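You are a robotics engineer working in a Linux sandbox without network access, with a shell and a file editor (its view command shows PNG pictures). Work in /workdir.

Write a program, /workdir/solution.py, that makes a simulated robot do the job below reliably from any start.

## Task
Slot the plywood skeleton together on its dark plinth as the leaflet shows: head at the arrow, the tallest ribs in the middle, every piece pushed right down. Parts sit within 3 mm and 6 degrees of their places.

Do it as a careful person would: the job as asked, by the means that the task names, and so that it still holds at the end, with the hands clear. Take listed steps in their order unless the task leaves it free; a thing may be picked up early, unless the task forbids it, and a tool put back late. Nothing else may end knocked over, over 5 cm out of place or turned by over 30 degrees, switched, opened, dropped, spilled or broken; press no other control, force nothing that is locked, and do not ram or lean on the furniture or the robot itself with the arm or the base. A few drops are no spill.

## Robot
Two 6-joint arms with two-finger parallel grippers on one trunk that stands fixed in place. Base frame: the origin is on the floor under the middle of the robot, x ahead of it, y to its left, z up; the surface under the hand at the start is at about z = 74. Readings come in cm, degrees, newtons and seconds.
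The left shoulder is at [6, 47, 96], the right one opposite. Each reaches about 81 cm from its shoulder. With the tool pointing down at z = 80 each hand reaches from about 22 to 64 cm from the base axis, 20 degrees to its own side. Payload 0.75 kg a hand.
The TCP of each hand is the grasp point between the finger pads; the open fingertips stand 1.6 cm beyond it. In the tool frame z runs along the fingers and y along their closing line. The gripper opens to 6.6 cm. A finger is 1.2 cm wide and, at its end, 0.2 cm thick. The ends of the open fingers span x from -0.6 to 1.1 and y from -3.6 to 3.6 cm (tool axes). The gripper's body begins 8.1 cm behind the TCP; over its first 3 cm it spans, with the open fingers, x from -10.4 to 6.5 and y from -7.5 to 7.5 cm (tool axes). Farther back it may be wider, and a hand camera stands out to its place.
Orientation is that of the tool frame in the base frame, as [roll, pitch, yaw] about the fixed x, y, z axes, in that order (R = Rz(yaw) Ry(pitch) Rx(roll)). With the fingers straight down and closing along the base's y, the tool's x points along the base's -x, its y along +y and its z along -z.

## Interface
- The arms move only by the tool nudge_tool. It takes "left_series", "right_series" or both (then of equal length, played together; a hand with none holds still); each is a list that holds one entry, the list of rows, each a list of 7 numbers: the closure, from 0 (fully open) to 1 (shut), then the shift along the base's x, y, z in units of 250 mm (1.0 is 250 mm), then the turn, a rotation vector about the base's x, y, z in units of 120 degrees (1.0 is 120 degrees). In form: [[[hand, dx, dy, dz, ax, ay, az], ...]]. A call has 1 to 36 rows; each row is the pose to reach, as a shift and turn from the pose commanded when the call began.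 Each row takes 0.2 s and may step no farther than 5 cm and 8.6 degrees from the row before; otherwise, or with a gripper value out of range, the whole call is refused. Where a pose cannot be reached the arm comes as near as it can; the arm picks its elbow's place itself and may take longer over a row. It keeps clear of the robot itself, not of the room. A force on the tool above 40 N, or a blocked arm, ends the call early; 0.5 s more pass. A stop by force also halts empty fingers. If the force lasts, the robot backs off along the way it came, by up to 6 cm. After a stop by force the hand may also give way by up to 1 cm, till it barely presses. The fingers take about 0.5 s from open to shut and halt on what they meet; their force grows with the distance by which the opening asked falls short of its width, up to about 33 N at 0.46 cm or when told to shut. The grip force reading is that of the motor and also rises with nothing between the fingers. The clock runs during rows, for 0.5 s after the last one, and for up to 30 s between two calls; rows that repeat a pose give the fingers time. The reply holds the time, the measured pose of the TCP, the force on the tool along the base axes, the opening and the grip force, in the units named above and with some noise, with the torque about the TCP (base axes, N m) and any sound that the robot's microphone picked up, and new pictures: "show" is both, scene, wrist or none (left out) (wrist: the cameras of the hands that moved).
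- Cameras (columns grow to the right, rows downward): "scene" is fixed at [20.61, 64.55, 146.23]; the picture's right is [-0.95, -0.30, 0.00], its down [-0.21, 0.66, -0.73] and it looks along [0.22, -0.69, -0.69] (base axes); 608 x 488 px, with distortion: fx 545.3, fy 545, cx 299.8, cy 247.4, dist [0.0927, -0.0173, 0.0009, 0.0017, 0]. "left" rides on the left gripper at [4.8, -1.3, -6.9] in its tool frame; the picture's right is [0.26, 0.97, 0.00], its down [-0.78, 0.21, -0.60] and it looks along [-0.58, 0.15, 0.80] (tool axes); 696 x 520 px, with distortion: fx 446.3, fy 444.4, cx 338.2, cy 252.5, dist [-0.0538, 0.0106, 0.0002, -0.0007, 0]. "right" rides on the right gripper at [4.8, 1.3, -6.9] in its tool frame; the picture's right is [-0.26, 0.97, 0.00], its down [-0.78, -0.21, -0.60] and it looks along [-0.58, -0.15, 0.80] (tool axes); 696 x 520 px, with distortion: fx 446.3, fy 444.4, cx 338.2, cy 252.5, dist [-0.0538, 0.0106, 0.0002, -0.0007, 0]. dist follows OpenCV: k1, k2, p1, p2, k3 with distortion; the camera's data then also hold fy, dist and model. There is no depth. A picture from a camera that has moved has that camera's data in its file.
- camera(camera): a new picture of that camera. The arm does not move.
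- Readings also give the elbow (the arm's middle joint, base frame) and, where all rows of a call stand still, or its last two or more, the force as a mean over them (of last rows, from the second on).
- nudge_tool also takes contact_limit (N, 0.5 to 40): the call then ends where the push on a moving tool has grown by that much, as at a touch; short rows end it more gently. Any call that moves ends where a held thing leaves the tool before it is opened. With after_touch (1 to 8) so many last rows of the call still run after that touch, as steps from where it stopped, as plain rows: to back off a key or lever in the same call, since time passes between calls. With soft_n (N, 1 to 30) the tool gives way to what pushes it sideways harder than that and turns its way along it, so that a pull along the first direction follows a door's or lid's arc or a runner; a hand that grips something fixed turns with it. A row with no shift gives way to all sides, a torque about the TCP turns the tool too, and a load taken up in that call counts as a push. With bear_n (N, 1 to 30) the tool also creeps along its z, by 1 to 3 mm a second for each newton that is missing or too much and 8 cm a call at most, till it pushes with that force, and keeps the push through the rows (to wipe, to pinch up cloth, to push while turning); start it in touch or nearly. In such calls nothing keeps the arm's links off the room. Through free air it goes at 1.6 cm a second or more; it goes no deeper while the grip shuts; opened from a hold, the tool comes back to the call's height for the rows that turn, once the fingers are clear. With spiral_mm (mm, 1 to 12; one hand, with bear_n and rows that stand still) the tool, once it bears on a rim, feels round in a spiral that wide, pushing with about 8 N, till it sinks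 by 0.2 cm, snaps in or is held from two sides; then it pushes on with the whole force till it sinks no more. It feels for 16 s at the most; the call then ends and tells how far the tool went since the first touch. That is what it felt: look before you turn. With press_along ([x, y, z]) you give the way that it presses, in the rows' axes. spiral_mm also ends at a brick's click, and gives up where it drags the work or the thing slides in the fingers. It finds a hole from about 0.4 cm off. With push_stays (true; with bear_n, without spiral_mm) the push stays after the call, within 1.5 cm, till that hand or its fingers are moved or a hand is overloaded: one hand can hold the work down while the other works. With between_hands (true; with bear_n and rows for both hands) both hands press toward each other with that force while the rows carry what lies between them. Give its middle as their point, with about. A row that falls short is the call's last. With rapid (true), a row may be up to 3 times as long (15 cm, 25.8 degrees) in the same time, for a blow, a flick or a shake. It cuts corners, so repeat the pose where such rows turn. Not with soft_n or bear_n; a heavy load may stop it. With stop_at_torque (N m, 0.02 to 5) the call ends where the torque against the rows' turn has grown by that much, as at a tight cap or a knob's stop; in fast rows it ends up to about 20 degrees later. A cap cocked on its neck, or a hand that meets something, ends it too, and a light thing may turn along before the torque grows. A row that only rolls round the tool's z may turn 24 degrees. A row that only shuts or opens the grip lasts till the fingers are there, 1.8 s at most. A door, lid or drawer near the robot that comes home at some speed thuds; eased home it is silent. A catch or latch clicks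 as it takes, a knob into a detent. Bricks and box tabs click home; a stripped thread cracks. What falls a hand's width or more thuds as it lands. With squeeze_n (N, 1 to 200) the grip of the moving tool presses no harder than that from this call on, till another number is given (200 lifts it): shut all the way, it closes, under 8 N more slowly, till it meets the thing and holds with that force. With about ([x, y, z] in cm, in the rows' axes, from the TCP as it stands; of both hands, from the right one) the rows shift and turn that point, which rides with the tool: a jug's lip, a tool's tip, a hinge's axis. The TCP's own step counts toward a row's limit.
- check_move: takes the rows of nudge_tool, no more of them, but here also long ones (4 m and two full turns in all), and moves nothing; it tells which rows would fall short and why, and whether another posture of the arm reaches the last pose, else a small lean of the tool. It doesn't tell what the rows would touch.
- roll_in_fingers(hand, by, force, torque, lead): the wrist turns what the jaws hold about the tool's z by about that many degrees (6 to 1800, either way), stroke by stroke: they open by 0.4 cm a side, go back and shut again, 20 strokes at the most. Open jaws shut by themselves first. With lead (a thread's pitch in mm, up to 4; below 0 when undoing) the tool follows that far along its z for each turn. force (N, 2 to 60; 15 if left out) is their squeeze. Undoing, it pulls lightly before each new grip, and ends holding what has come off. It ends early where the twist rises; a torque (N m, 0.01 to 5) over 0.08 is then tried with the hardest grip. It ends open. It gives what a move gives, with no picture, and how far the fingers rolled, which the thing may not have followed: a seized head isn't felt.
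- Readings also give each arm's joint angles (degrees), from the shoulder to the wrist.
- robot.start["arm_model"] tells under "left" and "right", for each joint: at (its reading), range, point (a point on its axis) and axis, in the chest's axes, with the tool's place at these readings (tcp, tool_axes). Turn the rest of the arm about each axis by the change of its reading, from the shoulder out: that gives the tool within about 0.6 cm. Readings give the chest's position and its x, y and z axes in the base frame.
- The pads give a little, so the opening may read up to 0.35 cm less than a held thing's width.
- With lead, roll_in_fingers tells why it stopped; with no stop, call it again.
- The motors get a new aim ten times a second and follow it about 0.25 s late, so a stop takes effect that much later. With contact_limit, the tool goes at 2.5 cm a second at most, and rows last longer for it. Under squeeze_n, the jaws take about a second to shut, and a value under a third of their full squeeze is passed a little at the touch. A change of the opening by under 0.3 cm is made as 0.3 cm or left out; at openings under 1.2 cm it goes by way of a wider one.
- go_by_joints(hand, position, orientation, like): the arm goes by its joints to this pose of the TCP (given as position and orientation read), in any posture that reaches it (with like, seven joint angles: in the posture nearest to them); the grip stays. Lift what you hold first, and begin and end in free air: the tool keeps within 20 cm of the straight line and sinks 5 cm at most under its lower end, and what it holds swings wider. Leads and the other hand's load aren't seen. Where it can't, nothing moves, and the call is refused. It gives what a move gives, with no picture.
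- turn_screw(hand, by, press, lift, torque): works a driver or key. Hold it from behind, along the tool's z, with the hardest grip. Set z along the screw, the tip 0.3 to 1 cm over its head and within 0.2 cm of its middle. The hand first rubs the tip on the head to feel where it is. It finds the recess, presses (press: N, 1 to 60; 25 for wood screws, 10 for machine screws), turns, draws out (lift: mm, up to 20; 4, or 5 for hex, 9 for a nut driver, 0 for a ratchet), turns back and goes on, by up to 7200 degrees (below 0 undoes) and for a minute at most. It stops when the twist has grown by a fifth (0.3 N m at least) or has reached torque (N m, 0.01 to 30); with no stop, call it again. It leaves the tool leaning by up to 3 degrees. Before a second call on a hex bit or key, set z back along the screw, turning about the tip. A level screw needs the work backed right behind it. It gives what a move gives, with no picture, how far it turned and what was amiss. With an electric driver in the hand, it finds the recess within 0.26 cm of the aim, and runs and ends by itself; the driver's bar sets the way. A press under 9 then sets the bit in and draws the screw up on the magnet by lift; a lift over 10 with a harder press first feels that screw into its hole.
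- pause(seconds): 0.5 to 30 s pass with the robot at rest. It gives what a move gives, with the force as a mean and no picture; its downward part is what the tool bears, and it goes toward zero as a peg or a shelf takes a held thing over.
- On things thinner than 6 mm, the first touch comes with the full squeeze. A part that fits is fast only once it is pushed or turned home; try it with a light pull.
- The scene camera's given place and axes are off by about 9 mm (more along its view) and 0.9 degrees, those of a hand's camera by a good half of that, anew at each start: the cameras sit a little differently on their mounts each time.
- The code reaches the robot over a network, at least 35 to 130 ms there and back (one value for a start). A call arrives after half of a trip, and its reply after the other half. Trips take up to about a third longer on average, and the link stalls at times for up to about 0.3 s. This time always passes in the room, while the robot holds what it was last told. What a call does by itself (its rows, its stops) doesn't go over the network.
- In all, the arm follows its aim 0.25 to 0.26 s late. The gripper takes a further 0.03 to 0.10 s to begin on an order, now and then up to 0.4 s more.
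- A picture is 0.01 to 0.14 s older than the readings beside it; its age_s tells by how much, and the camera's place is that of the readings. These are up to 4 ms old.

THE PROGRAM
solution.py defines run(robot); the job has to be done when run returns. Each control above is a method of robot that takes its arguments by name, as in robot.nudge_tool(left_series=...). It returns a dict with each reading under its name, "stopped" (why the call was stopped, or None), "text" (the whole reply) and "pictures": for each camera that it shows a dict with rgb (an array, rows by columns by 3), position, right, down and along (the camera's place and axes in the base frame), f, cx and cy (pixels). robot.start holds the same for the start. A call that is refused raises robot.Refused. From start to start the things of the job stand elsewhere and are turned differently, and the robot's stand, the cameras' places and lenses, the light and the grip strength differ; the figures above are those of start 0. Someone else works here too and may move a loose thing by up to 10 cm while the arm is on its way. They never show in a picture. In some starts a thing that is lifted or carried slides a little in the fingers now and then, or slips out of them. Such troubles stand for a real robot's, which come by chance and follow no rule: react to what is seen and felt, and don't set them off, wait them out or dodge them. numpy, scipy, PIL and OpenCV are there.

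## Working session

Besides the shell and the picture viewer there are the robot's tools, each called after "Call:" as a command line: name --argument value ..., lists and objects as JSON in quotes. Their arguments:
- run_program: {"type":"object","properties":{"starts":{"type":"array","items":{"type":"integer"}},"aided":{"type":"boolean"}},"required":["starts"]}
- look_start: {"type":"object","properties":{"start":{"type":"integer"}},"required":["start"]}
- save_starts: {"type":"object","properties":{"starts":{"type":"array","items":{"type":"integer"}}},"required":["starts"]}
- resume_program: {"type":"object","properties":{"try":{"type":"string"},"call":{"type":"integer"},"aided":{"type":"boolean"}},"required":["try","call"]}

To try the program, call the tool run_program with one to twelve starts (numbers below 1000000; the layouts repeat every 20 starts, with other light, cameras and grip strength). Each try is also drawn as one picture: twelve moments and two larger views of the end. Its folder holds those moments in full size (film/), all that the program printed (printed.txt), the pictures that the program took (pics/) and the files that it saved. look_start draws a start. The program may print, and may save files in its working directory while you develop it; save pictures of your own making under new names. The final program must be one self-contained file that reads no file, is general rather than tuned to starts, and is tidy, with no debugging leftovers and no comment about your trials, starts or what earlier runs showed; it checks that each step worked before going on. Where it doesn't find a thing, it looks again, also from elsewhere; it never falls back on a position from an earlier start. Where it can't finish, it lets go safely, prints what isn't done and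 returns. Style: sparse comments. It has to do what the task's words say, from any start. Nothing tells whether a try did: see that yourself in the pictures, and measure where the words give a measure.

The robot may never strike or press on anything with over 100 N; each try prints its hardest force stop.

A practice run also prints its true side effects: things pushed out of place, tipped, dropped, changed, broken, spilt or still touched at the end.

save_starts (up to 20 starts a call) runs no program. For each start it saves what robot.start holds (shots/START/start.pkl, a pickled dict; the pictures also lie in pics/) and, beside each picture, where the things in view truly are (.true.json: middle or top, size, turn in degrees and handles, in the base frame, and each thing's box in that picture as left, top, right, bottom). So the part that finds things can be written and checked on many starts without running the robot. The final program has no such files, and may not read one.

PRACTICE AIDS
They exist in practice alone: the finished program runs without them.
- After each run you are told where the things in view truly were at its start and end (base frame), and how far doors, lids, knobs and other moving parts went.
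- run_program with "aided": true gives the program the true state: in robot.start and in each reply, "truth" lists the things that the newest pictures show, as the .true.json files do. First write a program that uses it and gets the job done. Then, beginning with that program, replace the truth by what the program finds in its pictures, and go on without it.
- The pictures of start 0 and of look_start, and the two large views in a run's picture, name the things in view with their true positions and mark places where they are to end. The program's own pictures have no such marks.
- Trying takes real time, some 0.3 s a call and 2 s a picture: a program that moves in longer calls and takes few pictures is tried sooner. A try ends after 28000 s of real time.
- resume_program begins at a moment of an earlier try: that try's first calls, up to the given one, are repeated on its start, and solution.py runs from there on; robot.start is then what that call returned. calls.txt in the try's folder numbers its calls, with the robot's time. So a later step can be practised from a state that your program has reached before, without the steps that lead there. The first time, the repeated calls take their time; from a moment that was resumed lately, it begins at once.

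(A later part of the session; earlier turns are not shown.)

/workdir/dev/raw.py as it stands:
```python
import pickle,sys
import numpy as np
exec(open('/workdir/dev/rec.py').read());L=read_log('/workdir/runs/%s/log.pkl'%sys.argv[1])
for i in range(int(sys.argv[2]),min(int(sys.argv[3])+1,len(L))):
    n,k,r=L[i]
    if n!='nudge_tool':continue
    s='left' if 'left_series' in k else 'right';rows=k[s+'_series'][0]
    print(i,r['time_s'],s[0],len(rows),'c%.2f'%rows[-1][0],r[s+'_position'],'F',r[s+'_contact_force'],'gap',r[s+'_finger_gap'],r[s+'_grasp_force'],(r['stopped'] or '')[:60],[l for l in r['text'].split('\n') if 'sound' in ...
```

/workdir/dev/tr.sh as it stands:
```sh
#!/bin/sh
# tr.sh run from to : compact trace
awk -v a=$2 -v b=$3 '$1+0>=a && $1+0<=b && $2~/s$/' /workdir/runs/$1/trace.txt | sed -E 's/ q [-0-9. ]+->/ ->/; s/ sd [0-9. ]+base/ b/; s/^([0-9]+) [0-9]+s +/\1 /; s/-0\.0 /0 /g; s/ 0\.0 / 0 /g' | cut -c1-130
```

Call:
run_program --starts '[47,48,49,59,61,52,51]'

```text
start 47: the program ran to its end; ended at 964 s after 584 calls; force stops 0; side effects: none; picture: runs/025_start47/film.png
truly, at the start (base frame, cm): dark plinth middle [42.2, 5.4, 74.7], turned -97.0 degrees; pair of legs middle [28.3, 11.6, 78.0], turned -90.0 degrees; pair of legs middle [27.4, -3.0, 78.0], turned -93.0 degrees; backbone middle [55.4, 12.6, 77.0], turned -104.0 degrees; shortest rib middle [28.5, 29.6, 78.0], turned -90.0 degrees; short rib middle [26.7, -17.4, 78.9], turned -93.0 degrees; tall rib middle [28.4, 18.8, 79.8], turned -90.0 degrees; tallest rib middle [28.5, 36.8, 80.7], turned -90.0 degrees; tallest rib middle [27.0, -10.2, 80.7], turned -93.0 degrees; tall rib middle [26.5, -21.0, 79.8], turned -93.0 degrees; short rib middle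 [28.4, 22.4, 78.9], turned -90.0 degrees; shortest rib middle [28.4, 15.2, 78.0], turned -90.0 degrees; tail bone middle [28.5, 33.2, 76.5], turned -90.0 degrees; tail bone middle [26.9, -13.8, 76.5], turned -93.0 degrees; neck crosspiece middle [27.2, -6.6, 75.9], turned -93.0 degrees; skull half middle [28.4, 26.0, 76.3], turned 0.0 degrees
truly, at the end (base frame, cm): dark plinth middle [42.2, 5.4, 74.7], turned -97.0 degrees; pair of legs middle [41.0, -3.5, 78.0], turned -97.0 degrees; pair of legs middle [43.4, 14.4, 78.0], turned -97.0 degrees; backbone middle [42.1, 4.3, 80.8], turned -98.0 degrees; shortest rib middle [43.1, 12.4, 81.5], turned -98.0 degrees; short rib middle [41.6, 0.5, 82.4], turned -98.0 degrees; tall rib middle [42.6, 8.4, 83.3], turned -98.0 degrees; tallest rib middle [42.3, 6.4, 84.2], turned -98.0 degrees; tallest rib middle [42.1, 4.5, 84.2], turned -98.0 degrees; tall rib middle [41.8, 2.5, 83.3], turned -98.0 degrees; short rib middle [42.9, 10.4, 82.4], turned -98.0 degrees; shortest rib middle [41.3, -1.5, 81.5], turned 83.0 degrees; tail bone middle [40.7, -6.1, 81.2], turned -98.0 degrees; tail bone middle [40.4, -8.4, 80.2], turned -98.0 degrees; neck crosspiece middle [44.0, 18.7, 82.6], turned -97.0 degrees; skull half middle [42.7, 20.1, 83.3], turned -97.0 degrees
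584 The skeleton is complete.
real 905 cpu 129 p1 p1 b1 A1 A1 B1 B1 C1 C1 D1 D1 D1 t1 t1 t1 n1 s1 s1 s1

start 48: the program ran to its end; ended at 1022 s after 610 calls; force stops 0; side effects: none; picture: runs/025_start48/film.png
truly, at the start (base frame, cm): dark plinth middle [43.3, 5.8, 74.7], turned -97.0 degrees; pair of legs middle [26.5, 12.1, 78.0], turned -93.0 degrees; pair of legs middle [27.0, 3.8, 78.0], turned -85.0 degrees; backbone middle [56.4, 4.8, 77.0], turned -87.0 degrees; shortest rib middle [27.5, 30.0, 78.0], turned -93.0 degrees; short rib middle [28.1, -10.6, 78.9], turned -85.0 degrees; tall rib middle [26.9, 19.2, 79.8], turned -93.0 degrees; tallest rib middle [27.8, 37.2, 80.7], turned -93.0 degrees; tallest rib middle [27.5, -3.4, 80.7], turned -85.0 degrees; tall rib middle [28.4, -14.1, 79.8], turned -85.0 degrees; short rib middle [27.1, 22.8, 78.9], turned -93.0 degrees; shortest rib middle [26.7, 15.7, 78.0], turned -93.0 degrees; tail bone middle [27.7, 33.6, 76.5], turned -93.0 degrees; tail bone middle [27.8, -7.0, 76.5], turned -85.0 degrees; neck crosspiece middle [27.2, 0.2, 75.9], turned -85.0 degrees; skull half middle [27.2, 26.4, 76.3], turned -3.0 degrees
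truly, at the end (base frame, cm): dark plinth middle [43.3, 5.8, 74.7], turned -97.0 degrees; pair of legs middle [44.4, 14.7, 78.0], turned -97.0 degrees; pair of legs middle [42.3, -3.1, 78.0], turned -97.0 degrees; backbone middle [43.2, 4.6, 80.8], turned -97.0 degrees; shortest rib middle [44.2, 12.8, 81.5], turned -96.0 degrees; short rib middle [42.8, 0.8, 82.4], turned -97.0 degrees; tall rib middle [43.7, 8.8, 83.3], turned -97.0 degrees; tallest rib middle [43.2, 4.8, 84.2], turned -97.0 degrees; tallest rib middle [43.5, 6.8, 84.2], turned -97.0 degrees; tall rib middle [43.0, 2.8, 83.3], turned -97.0 degrees; short rib middle [43.9, 10.8, 82.4], turned -97.0 degrees; shortest rib middle [42.6, -1.2, 81.5], turned 83.0 degrees; tail bone middle [42.0, -5.8, 81.2], turned -96.0 degrees; tail bone middle [41.8, -8.1, 80.2], turned -97.0 degrees; neck crosspiece middle [44.9, 19.1, 82.6], turned -97.0 degrees; skull half middle [43.7, 20.5, 83.3], turned -97.0 degrees
610 The skeleton is complete.
real 982 cpu 144 p1 p2 b1 A1 A1 B1 B1 C1 C1 D1 D1 D1 t1 t1 t1 n'1 s1 s1 s1

start 49: the program ran to its end; ended at 895 s after 536 calls; force stops 0; side effects: none; picture: runs/025_start49/film.png
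truly, at the start (base frame, cm): dark plinth middle [47.5, -13.7, 74.7], turned -99.0 degrees; pair of legs middle [33.4, -2.1, 78.0], turned -91.0 degrees; pair of legs middle [32.0, -9.8, 78.0], turned -91.0 degrees; backbone middle [58.8, -12.2, 77.0], turned -90.0 degrees; shortest rib middle [33.9, 15.9, 78.0], turned -91.0 degrees; short rib middle [31.7, -24.2, 78.9], turned -91.0 degrees; tall rib middle [33.6, 5.1, 79.8], turned -91.0 degrees; tallest rib middle [34.0, 23.1, 80.7], turned -91.0 degrees; tallest rib middle [31.8, -17.0, 80.7], turned -91.0 degrees; tall rib middle [31.6, -27.8, 79.8], turned -91.0 degrees; short rib middle [33.7, 8.7, 78.9], turned -91.0 degrees; shortest rib middle [33.5, 1.5, 78.0], turned -91.0 degrees; tail bone middle [34.0, 19.5, 76.5], turned -91.0 degrees; tail bone middle [31.7, -20.6, 76.5], turned -91.0 degrees; neck crosspiece middle [31.9, -13.4, 75.9], turned -91.0 degrees; skull half middle [33.7, 12.3, 76.3], turned -1.0 degrees
truly, at the end (base frame, cm): dark plinth middle [47.6, -13.7, 74.7], turned -99.0 degrees; pair of legs middle [49.0, -4.8, 78.0], turned -99.0 degrees; pair of legs middle [46.1, -22.6, 78.0], turned -99.0 degrees; backbone middle [47.3, -14.9, 80.8], turned -99.0 degrees; shortest rib middle [48.7, -6.8, 81.5], turned -99.0 degrees; short rib middle [46.7, -18.6, 82.4], turned -100.0 degrees; tall rib middle [48.0, -10.7, 83.3], turned -99.0 degrees; tallest rib middle [47.7, -12.7, 84.2], turned -99.0 degrees; tallest rib middle [47.4, -14.7, 84.2], turned -99.0 degrees; tall rib middle [47.1, -16.6, 83.3], turned -100.0 degrees; short rib middle [48.4, -8.8, 82.4], turned -99.0 degrees; shortest rib middle [46.4, -20.6, 81.5], turned -99.0 degrees; tail bone middle [45.6, -25.2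, 81.2], turned -99.0 degrees; tail bone middle [45.3, -27.5, 80.2], turned -99.0 degrees; neck crosspiece middle [49.7, -0.5, 82.6], turned -102.0 degrees; skull half middle [48.6, 1.0, 83.3], turned -102.0 degrees
536 The skeleton is complete.
real 845 cpu 118 p1 p1 b1 A1 A1 A1 B1 B1 C1 C1 D1 D1 t1 t1 t1 n1 s1 s1

start 59: the program ran to its end; ended at 959 s after 587 calls; force stops 0; side effects: none; picture: runs/025_start59/film.png
truly, at the start (base frame, cm): dark plinth middle [42.2, -6.1, 74.7], turned -82.0 degrees; pair of legs middle [28.8, -5.3, 78.0], turned -86.0 degrees; pair of legs middle [27.0, -19.9, 78.0], turned -87.0 degrees; backbone middle [56.1, -8.4, 77.0], turned -102.0 degrees; shortest rib middle [27.5, 12.6, 78.0], turned -86.0 degrees; short rib middle [27.8, -34.3, 78.9], turned -87.0 degrees; tall rib middle [28.3, 1.9, 79.8], turned -86.0 degrees; tallest rib middle [27.0, 19.8, 80.7], turned -86.0 degrees; tallest rib middle [27.4, -27.1, 80.7], turned -87.0 degrees; tall rib middle [28.1, -37.9, 79.8], turned -87.0 degrees; short rib middle [28.0, 5.5, 78.9], turned -86.0 degrees; shortest rib middle [28.5, -1.7, 78.0], turned -86.0 degrees; tail bone middle [27.2, 16.2, 76.5], turned -86.0 degrees; tail bone middle [27.6, -30.7, 76.5], turned -87.0 degrees; neck crosspiece middle [27.2, -23.5, 75.9], turned -87.0 degrees; skull half middle [27.7, 9.0, 76.3], turned 4.0 degrees
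truly, at the end (base frame, cm): dark plinth middle [42.2, -6.1, 74.7], turned -82.0 degrees; pair of legs middle [43.4, -15.0, 78.0], turned -82.0 degrees; pair of legs middle [41.0, 2.8, 78.0], turned -82.0 degrees; backbone middle [42.3, -7.3, 80.8], turned -82.0 degrees; shortest rib middle [41.2, 0.8, 81.5], turned 98.0 degrees; short rib middle [42.8, -11.0, 82.4], turned -82.0 degrees; tall rib middle [41.7, -3.1, 83.3], turned -83.0 degrees; tallest rib middle [42.0, -5.1, 84.2], turned -82.0 degrees; tallest rib middle [42.3, -7.1, 84.2], turned -82.0 degrees; tall rib middle [42.6, -9.1, 83.3], turned -82.0 degrees; short rib middle [41.5, -1.1, 82.4], turned -82.0 degrees; shortest rib middle [43.1, -13.0, 81.5], turned -82.0 degrees; tail bone middle [43.7, -17.6, 81.2], turned -82.0 degrees; tail bone middle [44.0, -20.0, 80.2], turned -82.0 degrees; neck crosspiece middle [40.4, 7.2, 82.6], turned -85.0 degrees; skull half middle [41.7, 8.5, 83.3], turned -85.0 degrees
587 The skeleton is complete.
real 918 cpu 130 p2 p1 b1 A1 A1 B1 B1 C1 C1 D1 D1 t1 t1 t1 n1 n1 s1 s1 s1

start 61: the program ran to its end; ended at 1779 s after 982 calls; force stops 0; side effects: none; picture: runs/025_start61/film.png
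truly, at the start (base frame, cm): dark plinth middle [42.8, -9.0, 74.7], turned -87.0 degrees; pair of legs middle [27.5, -5.7, 78.0], turned -92.0 degrees; pair of legs middle [28.4, -13.0, 78.0], turned -90.0 degrees; backbone middle [53.8, -4.4, 77.0], turned -95.0 degrees; shortest rib middle [28.0, 12.3, 78.0], turned -92.0 degrees; short rib middle [28.4, -27.4, 78.9], turned -90.0 degrees; tall rib middle [27.7, 1.5, 79.8], turned -92.0 degrees; tallest rib middle [28.2, 19.5, 80.7], turned -92.0 degrees; tallest rib middle [28.4, -20.2, 80.7], turned -90.0 degrees; tall rib middle [28.3, -31.0, 79.8], turned -90.0 degrees; short rib middle [27.8, 5.1, 78.9], turned -92.0 degrees; shortest rib middle [27.6, -2.1, 78.0], turned -92.0 degrees; tail bone middle [28.1, 15.9, 76.5], turned -92.0 degrees; tail bone middle [28.4, -23.8, 76.5], turned -90.0 degrees; neck crosspiece middle [28.4, -16.6, 75.9], turned -90.0 degrees; skull half middle [27.9, 8.7, 76.3], turned -2.0 degrees
truly, at the end (base frame, cm): dark plinth middle [42.8, -9.0, 74.7], turned -87.0 degrees; pair of legs middle [42.3, 0.0, 78.0], turned -87.0 degrees; pair of legs middle [43.2, -17.9, 78.0], turned -87.0 degrees; backbone middle [42.8, -10.2, 80.8], turned -87.0 degrees; shortest rib middle [43.1, -16.0, 81.5], turned 93.0 degrees; short rib middle [43.0, -14.0, 82.4], turned -88.0 degrees; tall rib middle [42.6, -6.0, 83.3], turned -87.0 degrees; tallest rib middle [42.7, -8.0, 84.2], turned -87.0 degrees; tallest rib middle [42.8, -10.0, 84.2], turned -87.0 degrees; tall rib middle [42.9, -12.0, 83.3], turned -87.0 degrees; short rib middle [42.5, -4.0, 82.4], turned -87.0 degrees; shortest rib middle [42.4, -2.0, 81.5], turned 93.0 degrees; tail bone middle [43.4, -20.6, 81.2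], turned -87.0 degrees; tail bone middle [43.5, -22.9, 80.2], turned -87.0 degrees; neck crosspiece middle [42.1, 4.4, 82.6], turned -87.0 degrees; skull half middle [40.6, 5.5, 83.3], turned -87.0 degrees
660 Trouble: the skull half does not go in.
661 Trouble while putting back: the right arm finds no room there.
674 Trouble while putting back: the right arm finds no room there.
675 Trouble while putting back: the right arm finds no room there.
678 Trouble: no arm can bring the skull half to its place.
717 Trouble: the skull half was not found.
755 Trouble: the skull half was not found.
793 Trouble: the skull half was not found.
831 Trouble: the skull half was not found.
867 Trouble: the skull half was not found.
905 Trouble: the skull half was not found.
943 Trouble: the skull half was not found.
981 Trouble: the skull half was not found.
982 Not done: the skull half is not in its place.
real 1487 cpu 222 p1 p2 b1 A1 A1 B1 B1 C1 C1 D1 D1 D1 t1 t1 t1 n1 n1 s1 s'3 s0 s0 s0

start 52: the program ran to its end; ended at 1155 s after 673 calls; force stops 0; side effects: none; picture: runs/025_start52/film.png
truly, at the start (base frame, cm): dark plinth middle [42.1, 0.5, 74.7], turned -83.0 degrees; pair of legs middle [28.2, 0.8, 78.0], turned -91.0 degrees; pair of legs middle [27.1, -8.2, 78.0], turned -89.0 degrees; backbone middle [55.0, 3.6, 77.0], turned -85.0 degrees; shortest rib middle [28.7, 18.8, 78.0], turned -91.0 degrees; short rib middle [27.3, -22.6, 78.9], turned -89.0 degrees; tall rib middle [28.4, 8.0, 79.8], turned -91.0 degrees; tallest rib middle [28.8, 26.0, 80.7], turned -91.0 degrees; tallest rib middle [27.2, -15.4, 80.7], turned -89.0 degrees; tall rib middle [27.3, -26.2, 79.8], turned -89.0 degrees; short rib middle [28.5, 11.6,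 78.9], turned -91.0 degrees; shortest rib middle [28.3, 4.4, 78.0], turned -91.0 degrees; tail bone middle [28.8, 22.4, 76.5], turned -91.0 degrees; tail bone middle [27.2, -19.0, 76.5], turned -89.0 degrees; neck crosspiece middle [27.2, -11.8, 75.9], turned -89.0 degrees; skull half middle [28.5, 15.2, 76.3], turned -1.0 degrees
truly, at the end (base frame, cm): dark plinth middle [42.1, 0.5, 74.7], turned -83.0 degrees; pair of legs middle [41.0, 9.5, 78.0], turned -83.0 degrees; pair of legs middle [43.2, -8.4, 78.0], turned -83.0 degrees; backbone middle [42.3, -0.7, 80.8], turned -83.0 degrees; shortest rib middle [41.3, 7.5, 81.5], turned 97.0 degrees; short rib middle [42.8, -4.4, 82.4], turned -83.0 degrees; tall rib middle [41.8, 3.5, 83.3], turned -83.0 degrees; tallest rib middle [42.0, 1.5, 84.2], turned -83.0 degrees; tallest rib middle [42.3, -0.5, 84.2], turned -83.0 degrees; tall rib middle [42.5, -2.4, 83.3], turned -83.0 degrees; short rib middle [41.5, 5.5, 82.4], turned -83.0 degrees; shortest rib middle [43.0, -6.4, 81.5], turned 97.0 degrees; tail bone middle [43.5, -11.0, 81.2], turned -83.0 degrees; tail bone middle [43.8, -13.4, 80.2], turned -83.0 degrees; neck crosspiece middle [40.5, 13.8, 82.6], turned -83.0 degrees; skull half middle [41.8, 15.2, 83.3], turned -83.0 degrees
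407 Trouble: the right arm fell short.
673 The skeleton is complete.
real 1059 cpu 148 p1 p1 b1 A1 A1 B1 B1 C1 C1 D1 D1 D1 t1 t0 t1 t1 t1 n1 n1 s1 s1 s1

start 51: the program ran to its end; ended at 1006 s after 630 calls; force stops 0; side effects: none; picture: runs/025_start51/film.png
truly, at the start (base frame, cm): dark plinth middle [48.1, -12.0, 74.7], turned -82.0 degrees; pair of legs middle [32.9, -5.4, 78.0], turned -89.0 degrees; pair of legs middle [34.7, -12.2, 78.0], turned -98.0 degrees; backbone middle [59.8, -4.4, 77.0], turned -82.0 degrees; shortest rib middle [32.5, 12.6, 78.0], turned -89.0 degrees; short rib middle [32.7, -26.5, 78.9], turned -98.0 degrees; tall rib middle [32.7, 1.8, 79.8], turned -89.0 degrees; tallest rib middle [32.4, 19.8, 80.7], turned -89.0 degrees; tallest rib middle [33.7, -19.3, 80.7], turned -98.0 degrees; tall rib middle [32.2, -30.0, 79.8], turned -98.0 degrees; short rib middle [32.6, 5.4, 78.9], turned -89.0 degrees; shortest rib middle [32.8, -1.8, 78.0], turned -89.0 degrees; tail bone middle [32.4, 16.2, 76.5], turned -89.0 degrees; tail bone middle [33.2, -22.9, 76.5], turned -98.0 degrees; neck crosspiece middle [34.2, -15.8, 75.9], turned -98.0 degrees; skull half middle [32.5, 9.0, 76.3], turned 1.0 degrees
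truly, at the end (base frame, cm): dark plinth middle [48.1, -12.0, 74.7], turned -82.0 degrees; pair of legs middle [49.4, -20.9, 78.0], turned -82.0 degrees; pair of legs middle [46.8, -3.0, 78.0], turned -82.0 degrees; backbone middle [48.3, -13.2, 80.8], turned -82.0 degrees; shortest rib middle [47.1, -5.0, 81.5], turned -82.0 degrees; short rib middle [48.8, -16.9, 82.4], turned -82.0 degrees; tall rib middle [48.5, -14.9, 83.3], turned -82.0 degrees; tallest rib middle [48.0, -11.0, 84.2], turned -82.0 degrees; tallest rib middle [48.2, -13.0, 84.2], turned -82.0 degrees; tall rib middle [47.7, -9.0, 83.3], turned -82.0 degrees; short rib middle [47.4, -7.0, 82.4], turned -82.0 degrees; shortest rib middle [49.1, -18.9, 81.5], turned -82.0 degrees; tail bone middle [49.7, -23.4, 81.2], turned -82.0 degrees; tail bone middle [50.1, -25.8, 80.2], turned -82.0 degrees; neck crosspiece middle [46.2, 1.3, 82.6], turned -82.0 degrees; skull half middle [44.7, 2.3, 83.3], turned -82.0 degrees
630 The skeleton is complete.
real 957 cpu 132 p1 p1 b1 A1 A1 B1 B1 C1 C1 D1 D1 D1 t1 t1 t1 n1 n1 s1 s1 s1
```

```bash
cd /workdir; grep -n "PICK\|PUT" runs/025_start61/trace.txt | tail -n 6 | cut -c1-90; dev/tr.sh 025_start61 590 680 | cut -c1-115
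```

```text
493:661 1026s PUT rack 1.2 3.6
503:    m = Dbg.move = f.move; note('PUT', m.place.base.name, F(m.place.nominal[:2, 3], 1)
517:674 1066s PUT rack 1.2 3.6
527:    m = Dbg.move = f.move; note('PUT', m.place.base.name, F(m.place.nominal[:2, 3], 1)
538:675 1067s PUT rack 1.2 -3.6
548:    m = Dbg.move = f.move; note('PUT', m.place.base.name, F(m.place.nominal[:2, 3], 1)
590 mv1 lag 0.8 0.3 1.6 -> -0.3 1.0 29.4 |0.4 0.2 0.3
591 mv1 lag 0.8 0.2 1.3 -> -0.2 1.0 29.3 |0.4 0.1 0.3
592 mv4 lag -0.9 -1.7 -3.5 -> 1.7 -0.8 14.2 |-0.1 -0.4 0.3
593 see l 9999-9-9-99---799 err 1.0 0 13.4 |0.1 -0.5 0 sunk -1.0 b 43.61 -8.81 -87.0
595 mv2 lag 0.4 0.4 1.8 -> -0.4 0.8 9.3 |0.2 0 0.0
596 see l 9998-9-9-99---899 err -1.0 0.6 13.0 |0.2 -8.7 0.4 sunk -1.6 b 43.58 -8.84 -87.1
598 mv4 lag -0.2 -0.4 0.2 -> -0.6 0.5 29.2 |0.5 -8.7 0.4
600 vantage yaw -8 dip 28 dist 23 of 19
601 see r -9-------------97 err -1.0 0.6 34.2 |0.3 -9.7 1.3 sunk -0.9 b 43.40 -8.83 -87.9
602 see l 98-99999-98---799 err 0.1 0.4 35.8 |0.5 -10.3 0.7 sunk -0.4 b 43.53 -8.79 -87.3
603 mv4 lag 0.8 0.8 0.3 -> -1.0 1.5 28.6 |0.3 -0.3 -0.0
604 see r -9-------------98 err -1.4 1.0 28.5 |0.3 -0.5 -0.2 sunk -0.3 b 43.54 -8.80 -87.2
605 see l 97-99999-98---698 err -1.2 1.1 28.8 |0.4 -0.6 -0.1 sunk -0.5 b 43.55 -8.79 -87.2
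606 mv1 lag 0.8 1.4 1.2 -> -1.3 1.1 29.3 |0.5 -0.2 0.2
607 mv1 lag 0.8 1.2 1.2 -> -1.1 1.0 29.3 |0.5 -0.2 0.1
608 mv1 lag 0.9 1.1 1.4 -> -1.0 1.1 29.5 |0.5 -0.2 0.1
609 mv1 lag 0.9 1.1 1.5 -> -1.0 1.1 29.6 |0.5 -0.2 0.2
610 mv1 lag 1.0 1.0 1.7 -> -0.9 1.2 29.8 |0.5 -0.2 0.2
611 mv5 lag -0.2 0.9 0.1 -> -0.9 0.1 17.6 |0.0 -0.2 -0.1
612 see l 98-99999-98---799 err -1.2 -0.3 17.1 |0.1 -0.1 -0.1 sunk -0.6 b 43.52 -8.79 -87.2
613 mv1 lag -1.3 0.7 -0.9 -> -0.7 -1.1 15.7 |0.0 -0.2 0.1
614 mv1 lag 0.5 1.9 2.0 -> -1.9 1.1 17.4 |0.2 0.2 0.2
615 mv2 lag -0.8 0.8 0.4 -> -0.8 -0.5 15.3 |0.2 0.2 0.1
617 mv3 lag 0.9 1.1 3.1 -> -1.1 1.4 10.4 |0.5 0.4 0.1
618 see l 99-98999-99---798 err -1.3 0.5 11.0 |0.4 0.8 0.4 sunk -0.4 b 43.52 -8.80 -87.3
619 mv2 lag -0.1 1.1 2.9 -> -1.1 0.1 8.2 |0.1 0.7 0.0
620 see l 98-99999-98---999 err -1.9 0.4 7.5 |0.2 1.1 0.4 sunk -0.7 b 43.52 -8.79 -87.3
621 mv2 lag 0.1 2.3 4.1 -> -2.4 0.1 7.3 |0.2 1.4 0.4
622 see l 99-99999-98---899 err -2.0 0.2 7.7 |0 1.2 0.8 sunk -0.7 b 43.54 -8.80 -87.2
623 mv3 lag 1.2 2.3 7.2 -> -2.3 1.4 8.3 |0.5 1.6 1.1
624 see l 99-99999-99---899 err -2.1 0.8 7.9 |0.4 1.3 0.1 sunk -0.9 b 43.56 -8.81 -87.2
625 mv4 lag -0.3 1.4 -0.7 -> -1.4 -0.1 16.7 |-0.2 0.4 0.2
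626 see l 99-99999-98---798 err -1.7 0.6 17.1 |0.1 0 0.3 sunk -1.3 b 43.54 -8.85 -87.2
627 mv1 lag 0.5 0.4 0.7 -> -0.4 0.7 17.1 |0.5 0.2 0.5
629 mv4 lag 1.0 0 2.0 -> 0 0.7 9.3 |0.2 0.3 -0.0
630 see l 98-87889-88---899 err -0.7 0.9 13.8 |0.1 -7.7 0.5 sunk -1.0 b 43.55 -8.84 -87.2
632 mv4 lag -0.6 0.5 0.9 -> -1.1 0.3 29.8 |0.0 -7.7 0.6
635 vantage yaw -88 dip 28 dist 23 of 19
636 see r ---------------98 err -1.2 3.2 37.7 |0.2 -8.5 -0.7 sunk -1.0 b 43.49 -8.79 -87.4
637 see l 98-8----------X88 err -0.5 2.6 38.9 |0.8 -9.1 -1.2 sunk 0.6 b 43.54 -8.76 -87.1
638 mv4 lag 1.5 -0.1 -0.7 -> -0.2 2.2 27.6 |0.5 -0.2 0.1
639 see r -9------------X98 err 0.3 1.1 26.8 |0.4 -0.3 -0.1 sunk 0.4 b 43.59 -8.74 -87.0
640 see l 99-8----------688 err 0.8 0.9 27.7 |0.4 -0.3 0 sunk 1.4 b 43.57 -8.73 -87.0
641 mv1 lag 1.1 -0.2 0.3 -> 0.2 1.0 28.3 |0.2 0 -0.2
642 mv1 lag -0.1 0.9 1.5 -> -1.0 0.2 29.5 |0.1 0.1 0.3
643 mv1 lag 0.2 -0.1 0.3 -> 0.1 0.2 28.3 |0 -0.1 -0.0
644 mv4 lag 1.8 1.5 12.6 -> -1.5 1.8 29.7 |0.9 0.9 -0.2
645 see l 98-9----------789 err -0.3 1.6 29.7 |0.8 0.7 0 sunk 1.4 b 43.56 -8.71 -87.0
646 mv5 lag 3.4 2.2 14.2 -> -2.2 3.0 30.2 |0.8 0.9 -0.0
647 mv6 lag 4.7 2.5 15.6 -> -2.5 3.4 30.4 |0.9 1.3 -0.3
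648 mv6 lag 4.3 2.8 16.1 -> -2.8 2.1 30.3 |0.5 1.3 -0.3
650 mv8 lag 6.1 4.6 25.1 -> -4.6 3.5 31.6 |1.4 1.8 -0.6
651 see l 98-7----------788 err -2.9 2.4 32.0 |1.4 1.8 -0.8 sunk 1.6 b 43.62 -8.69 -87.0
652 mv10 lag 6.2 4.8 27.9 -> -4.8 3.8 32.3 |1.5 2.0 -0.2
653 see l 99-8----------988 err -3.6 3.2 32.3 |1.4 1.8 -0.5 sunk 1.2 b 43.59 -8.67 -87.0
654 mv11 lag 7.3 3.5 30.0 -> -3.4 4.8 32.3 |1.8 1.9 -0.8
655 see l 98-8----------887 err -3.1 4.8 31.8 |2.3 2.0 -0.4 sunk 0.8 b 43.61 -8.71 -87.0
656 mv11 lag 6.2 3.3 31.1 -> -3.2 3.7 31.5 |1.6 1.9 -0.2
657 see l 98-8----------889 err -3.7 4.3 30.8 |1.5 2.2 -0.4 sunk 0.2 b 43.56 -8.74 -87.0
659 mv1 lag 0 0.1 -1.2 -> -3.7 4.0 30.4 |1.3 1.8 -0.4
660 PRINT Trouble: the skull half does not go in.
660 STOW
661 PUT rack 1.2 3.6
661 PRINT Trouble while putting back: the right arm finds no room there.
661 STOCK
673 CHECK faults [] worst 0.5 0.5 1.0 |3.1 5.1 1.4 at [13  6 14 13 14  6]
673 racks ['', ''] [np.float64(0.9689922480620154), np.float64(0.9485294117647058)]
673 STOW
674 PUT rack 1.2 3.6
674 PRINT Trouble while putting back: the right arm finds no room there.
674 STOW
675 PUT rack 1.2 -3.6
675 PRINT Trouble while putting back: the right arm finds no room there.
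676 mv17 lag 0.9 -0.4 0.3 -> 217.8 18.5 54.5 |-68.0 -14.9 -141.5
677 mv7 lag -0.3 0.5 0.1 -> 216.6 19.4 24.3 |-68.0 -15.2 -141.2
678 PRINT Trouble: no arm can bring the skull half to its place.
678 STOW
678 STOCK
```

```bash
cd /workdir; dev/tr.sh 025_start52 396 410 | cut -c1-115; python dev/raw.py 025_start52 404 407 | cut -c1-300; grep -A12 "PRINT" runs/025_start52/trace.txt | grep -A1 File | head -20; grep -H CHECK runs/025*/trace.txt | cut -c6-170 | awk -F: '{a[$1]=$0} END{for(k in a) print a[k]}' | sort
```

```text
398 see l 98-89999-88-9 err -0.1 -0.2 0 |0.0 -0.4 -0.6 sunk 0.7 b 41.89 1.01 -82.4
398 PICK tail bone L w0.6(0.0,3.1)t0 c0.3
400 see l 799
405 gap 0.48 -0.4 0 -0.4 |0.0 -0.1 0.0
405 PUT rack 0 -12.6
406 mv12 lag -1.2 -1.7 -0.2 -> -1.1 -4.4 23.8 |-9.8 0 -0.1
407 PRINT Trouble: the right arm fell short.
407 STOW
408 PUT rack 0 12.6
409 mv13 lag -1.0 0.3 1.0 -> -0.9 -2.3 25.0 |-9.8 -0.1 -0.1
404 679.9 l 2 c1.00 [28.88, 22.08, 79.19] F [2.7, -3.4, 8.9] gap 0.48 32.8  []
405 682.1 l 8 c1.00 [28.84, 22.1, 82.36] F [0.3, 1.3, -8.4] gap 0.48 33.0  []
406 685.5 l 14 c1.00 [28.27, 0.76, 81.67] F [1.0, -2.1, 4.8] gap 0.48 33.0  []
407 691.4 r 33 c0.81 [-0.7, -13.34, 96.98] F [3.9, -9.7, -2.0] gap 1.26 0.0  []
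  File "solution.py", line 1894, in work
    self.build()
--
  File "solution.py", line 1874, in build
    Fitting(move).run()
--
  File "solution.py", line 2009, in <lambda>
    else: old = getattr(cls, name); setattr(cls, name, lambda *a, **k: f(old, *a, **k))
--
  File "solution.py", line 2064, in _
    m = Dbg.move = f.move; note('PUT', m.place.base.name, F(m.place.nominal[:2, 3], 1)); Dbg.tries.append([AB(m.part.name), 0]); old(f)
025_start47/trace.txt:583 957s CHECK faults [] worst 0.5 0.6 0.5 |2.7 5.5 1.0 at [ 7 15  5 13 15 11]
025_start48/trace.txt:609 1015s CHECK faults [] worst 0.5 0.5 0.4 |2.5 5.5 1.1 at [11  6 11 13 15  6]
025_start49/trace.txt:535 888s CHECK faults [] worst 0.9 0.5 0.5 |0.9 3.1 3.0 at [15 14 15 15 14 13]
025_start51/trace.txt:629 1000s CHECK faults [] worst 0.8 0.6 1.4 |3.5 5.2 4.9 at [13  2 13 15 14 15]
025_start52/trace.txt:672 1149s CHECK faults [] worst 0.5 0.6 0.6 |3.1 5.4 0.9 at [13  3 15 13 15 14]
025_start59/trace.txt:586 953s CHECK faults [] worst 0.8 1.1 0.6 |1.0 3.5 2.2 at [15  6 11  4 15 15]
025_start61/trace.txt:965 1732s CHECK faults [] worst 0.7 0.8 0.5 |2.4 4.9 0.8 at [13 14 14 13 14  8]
```

```bash
cd /workdir && ls && wc -l src/*.py && cat dev/mk.sh
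```

```text
__pycache__
dev
pics
runs
shots
solution.py
src
start0
tmp
   95 src/a_geo.py
  192 src/b_shapes.py
  169 src/c_view.py
  197 src/d_world.py
  229 src/e_arm.py
  261 src/f_find.py
  213 src/g_room.py
  158 src/h_plan.py
  227 src/i_job.py
  173 src/j_job.py
 1914 total
#!/bin/sh
cd /workdir; cat src/[a-y]_*.py dev/rec.py dev/dump.py dev/trace.py > solution.py; for x in "$@"; do echo "$x" >> solution.py; done; python -m py_compile solution.py
```

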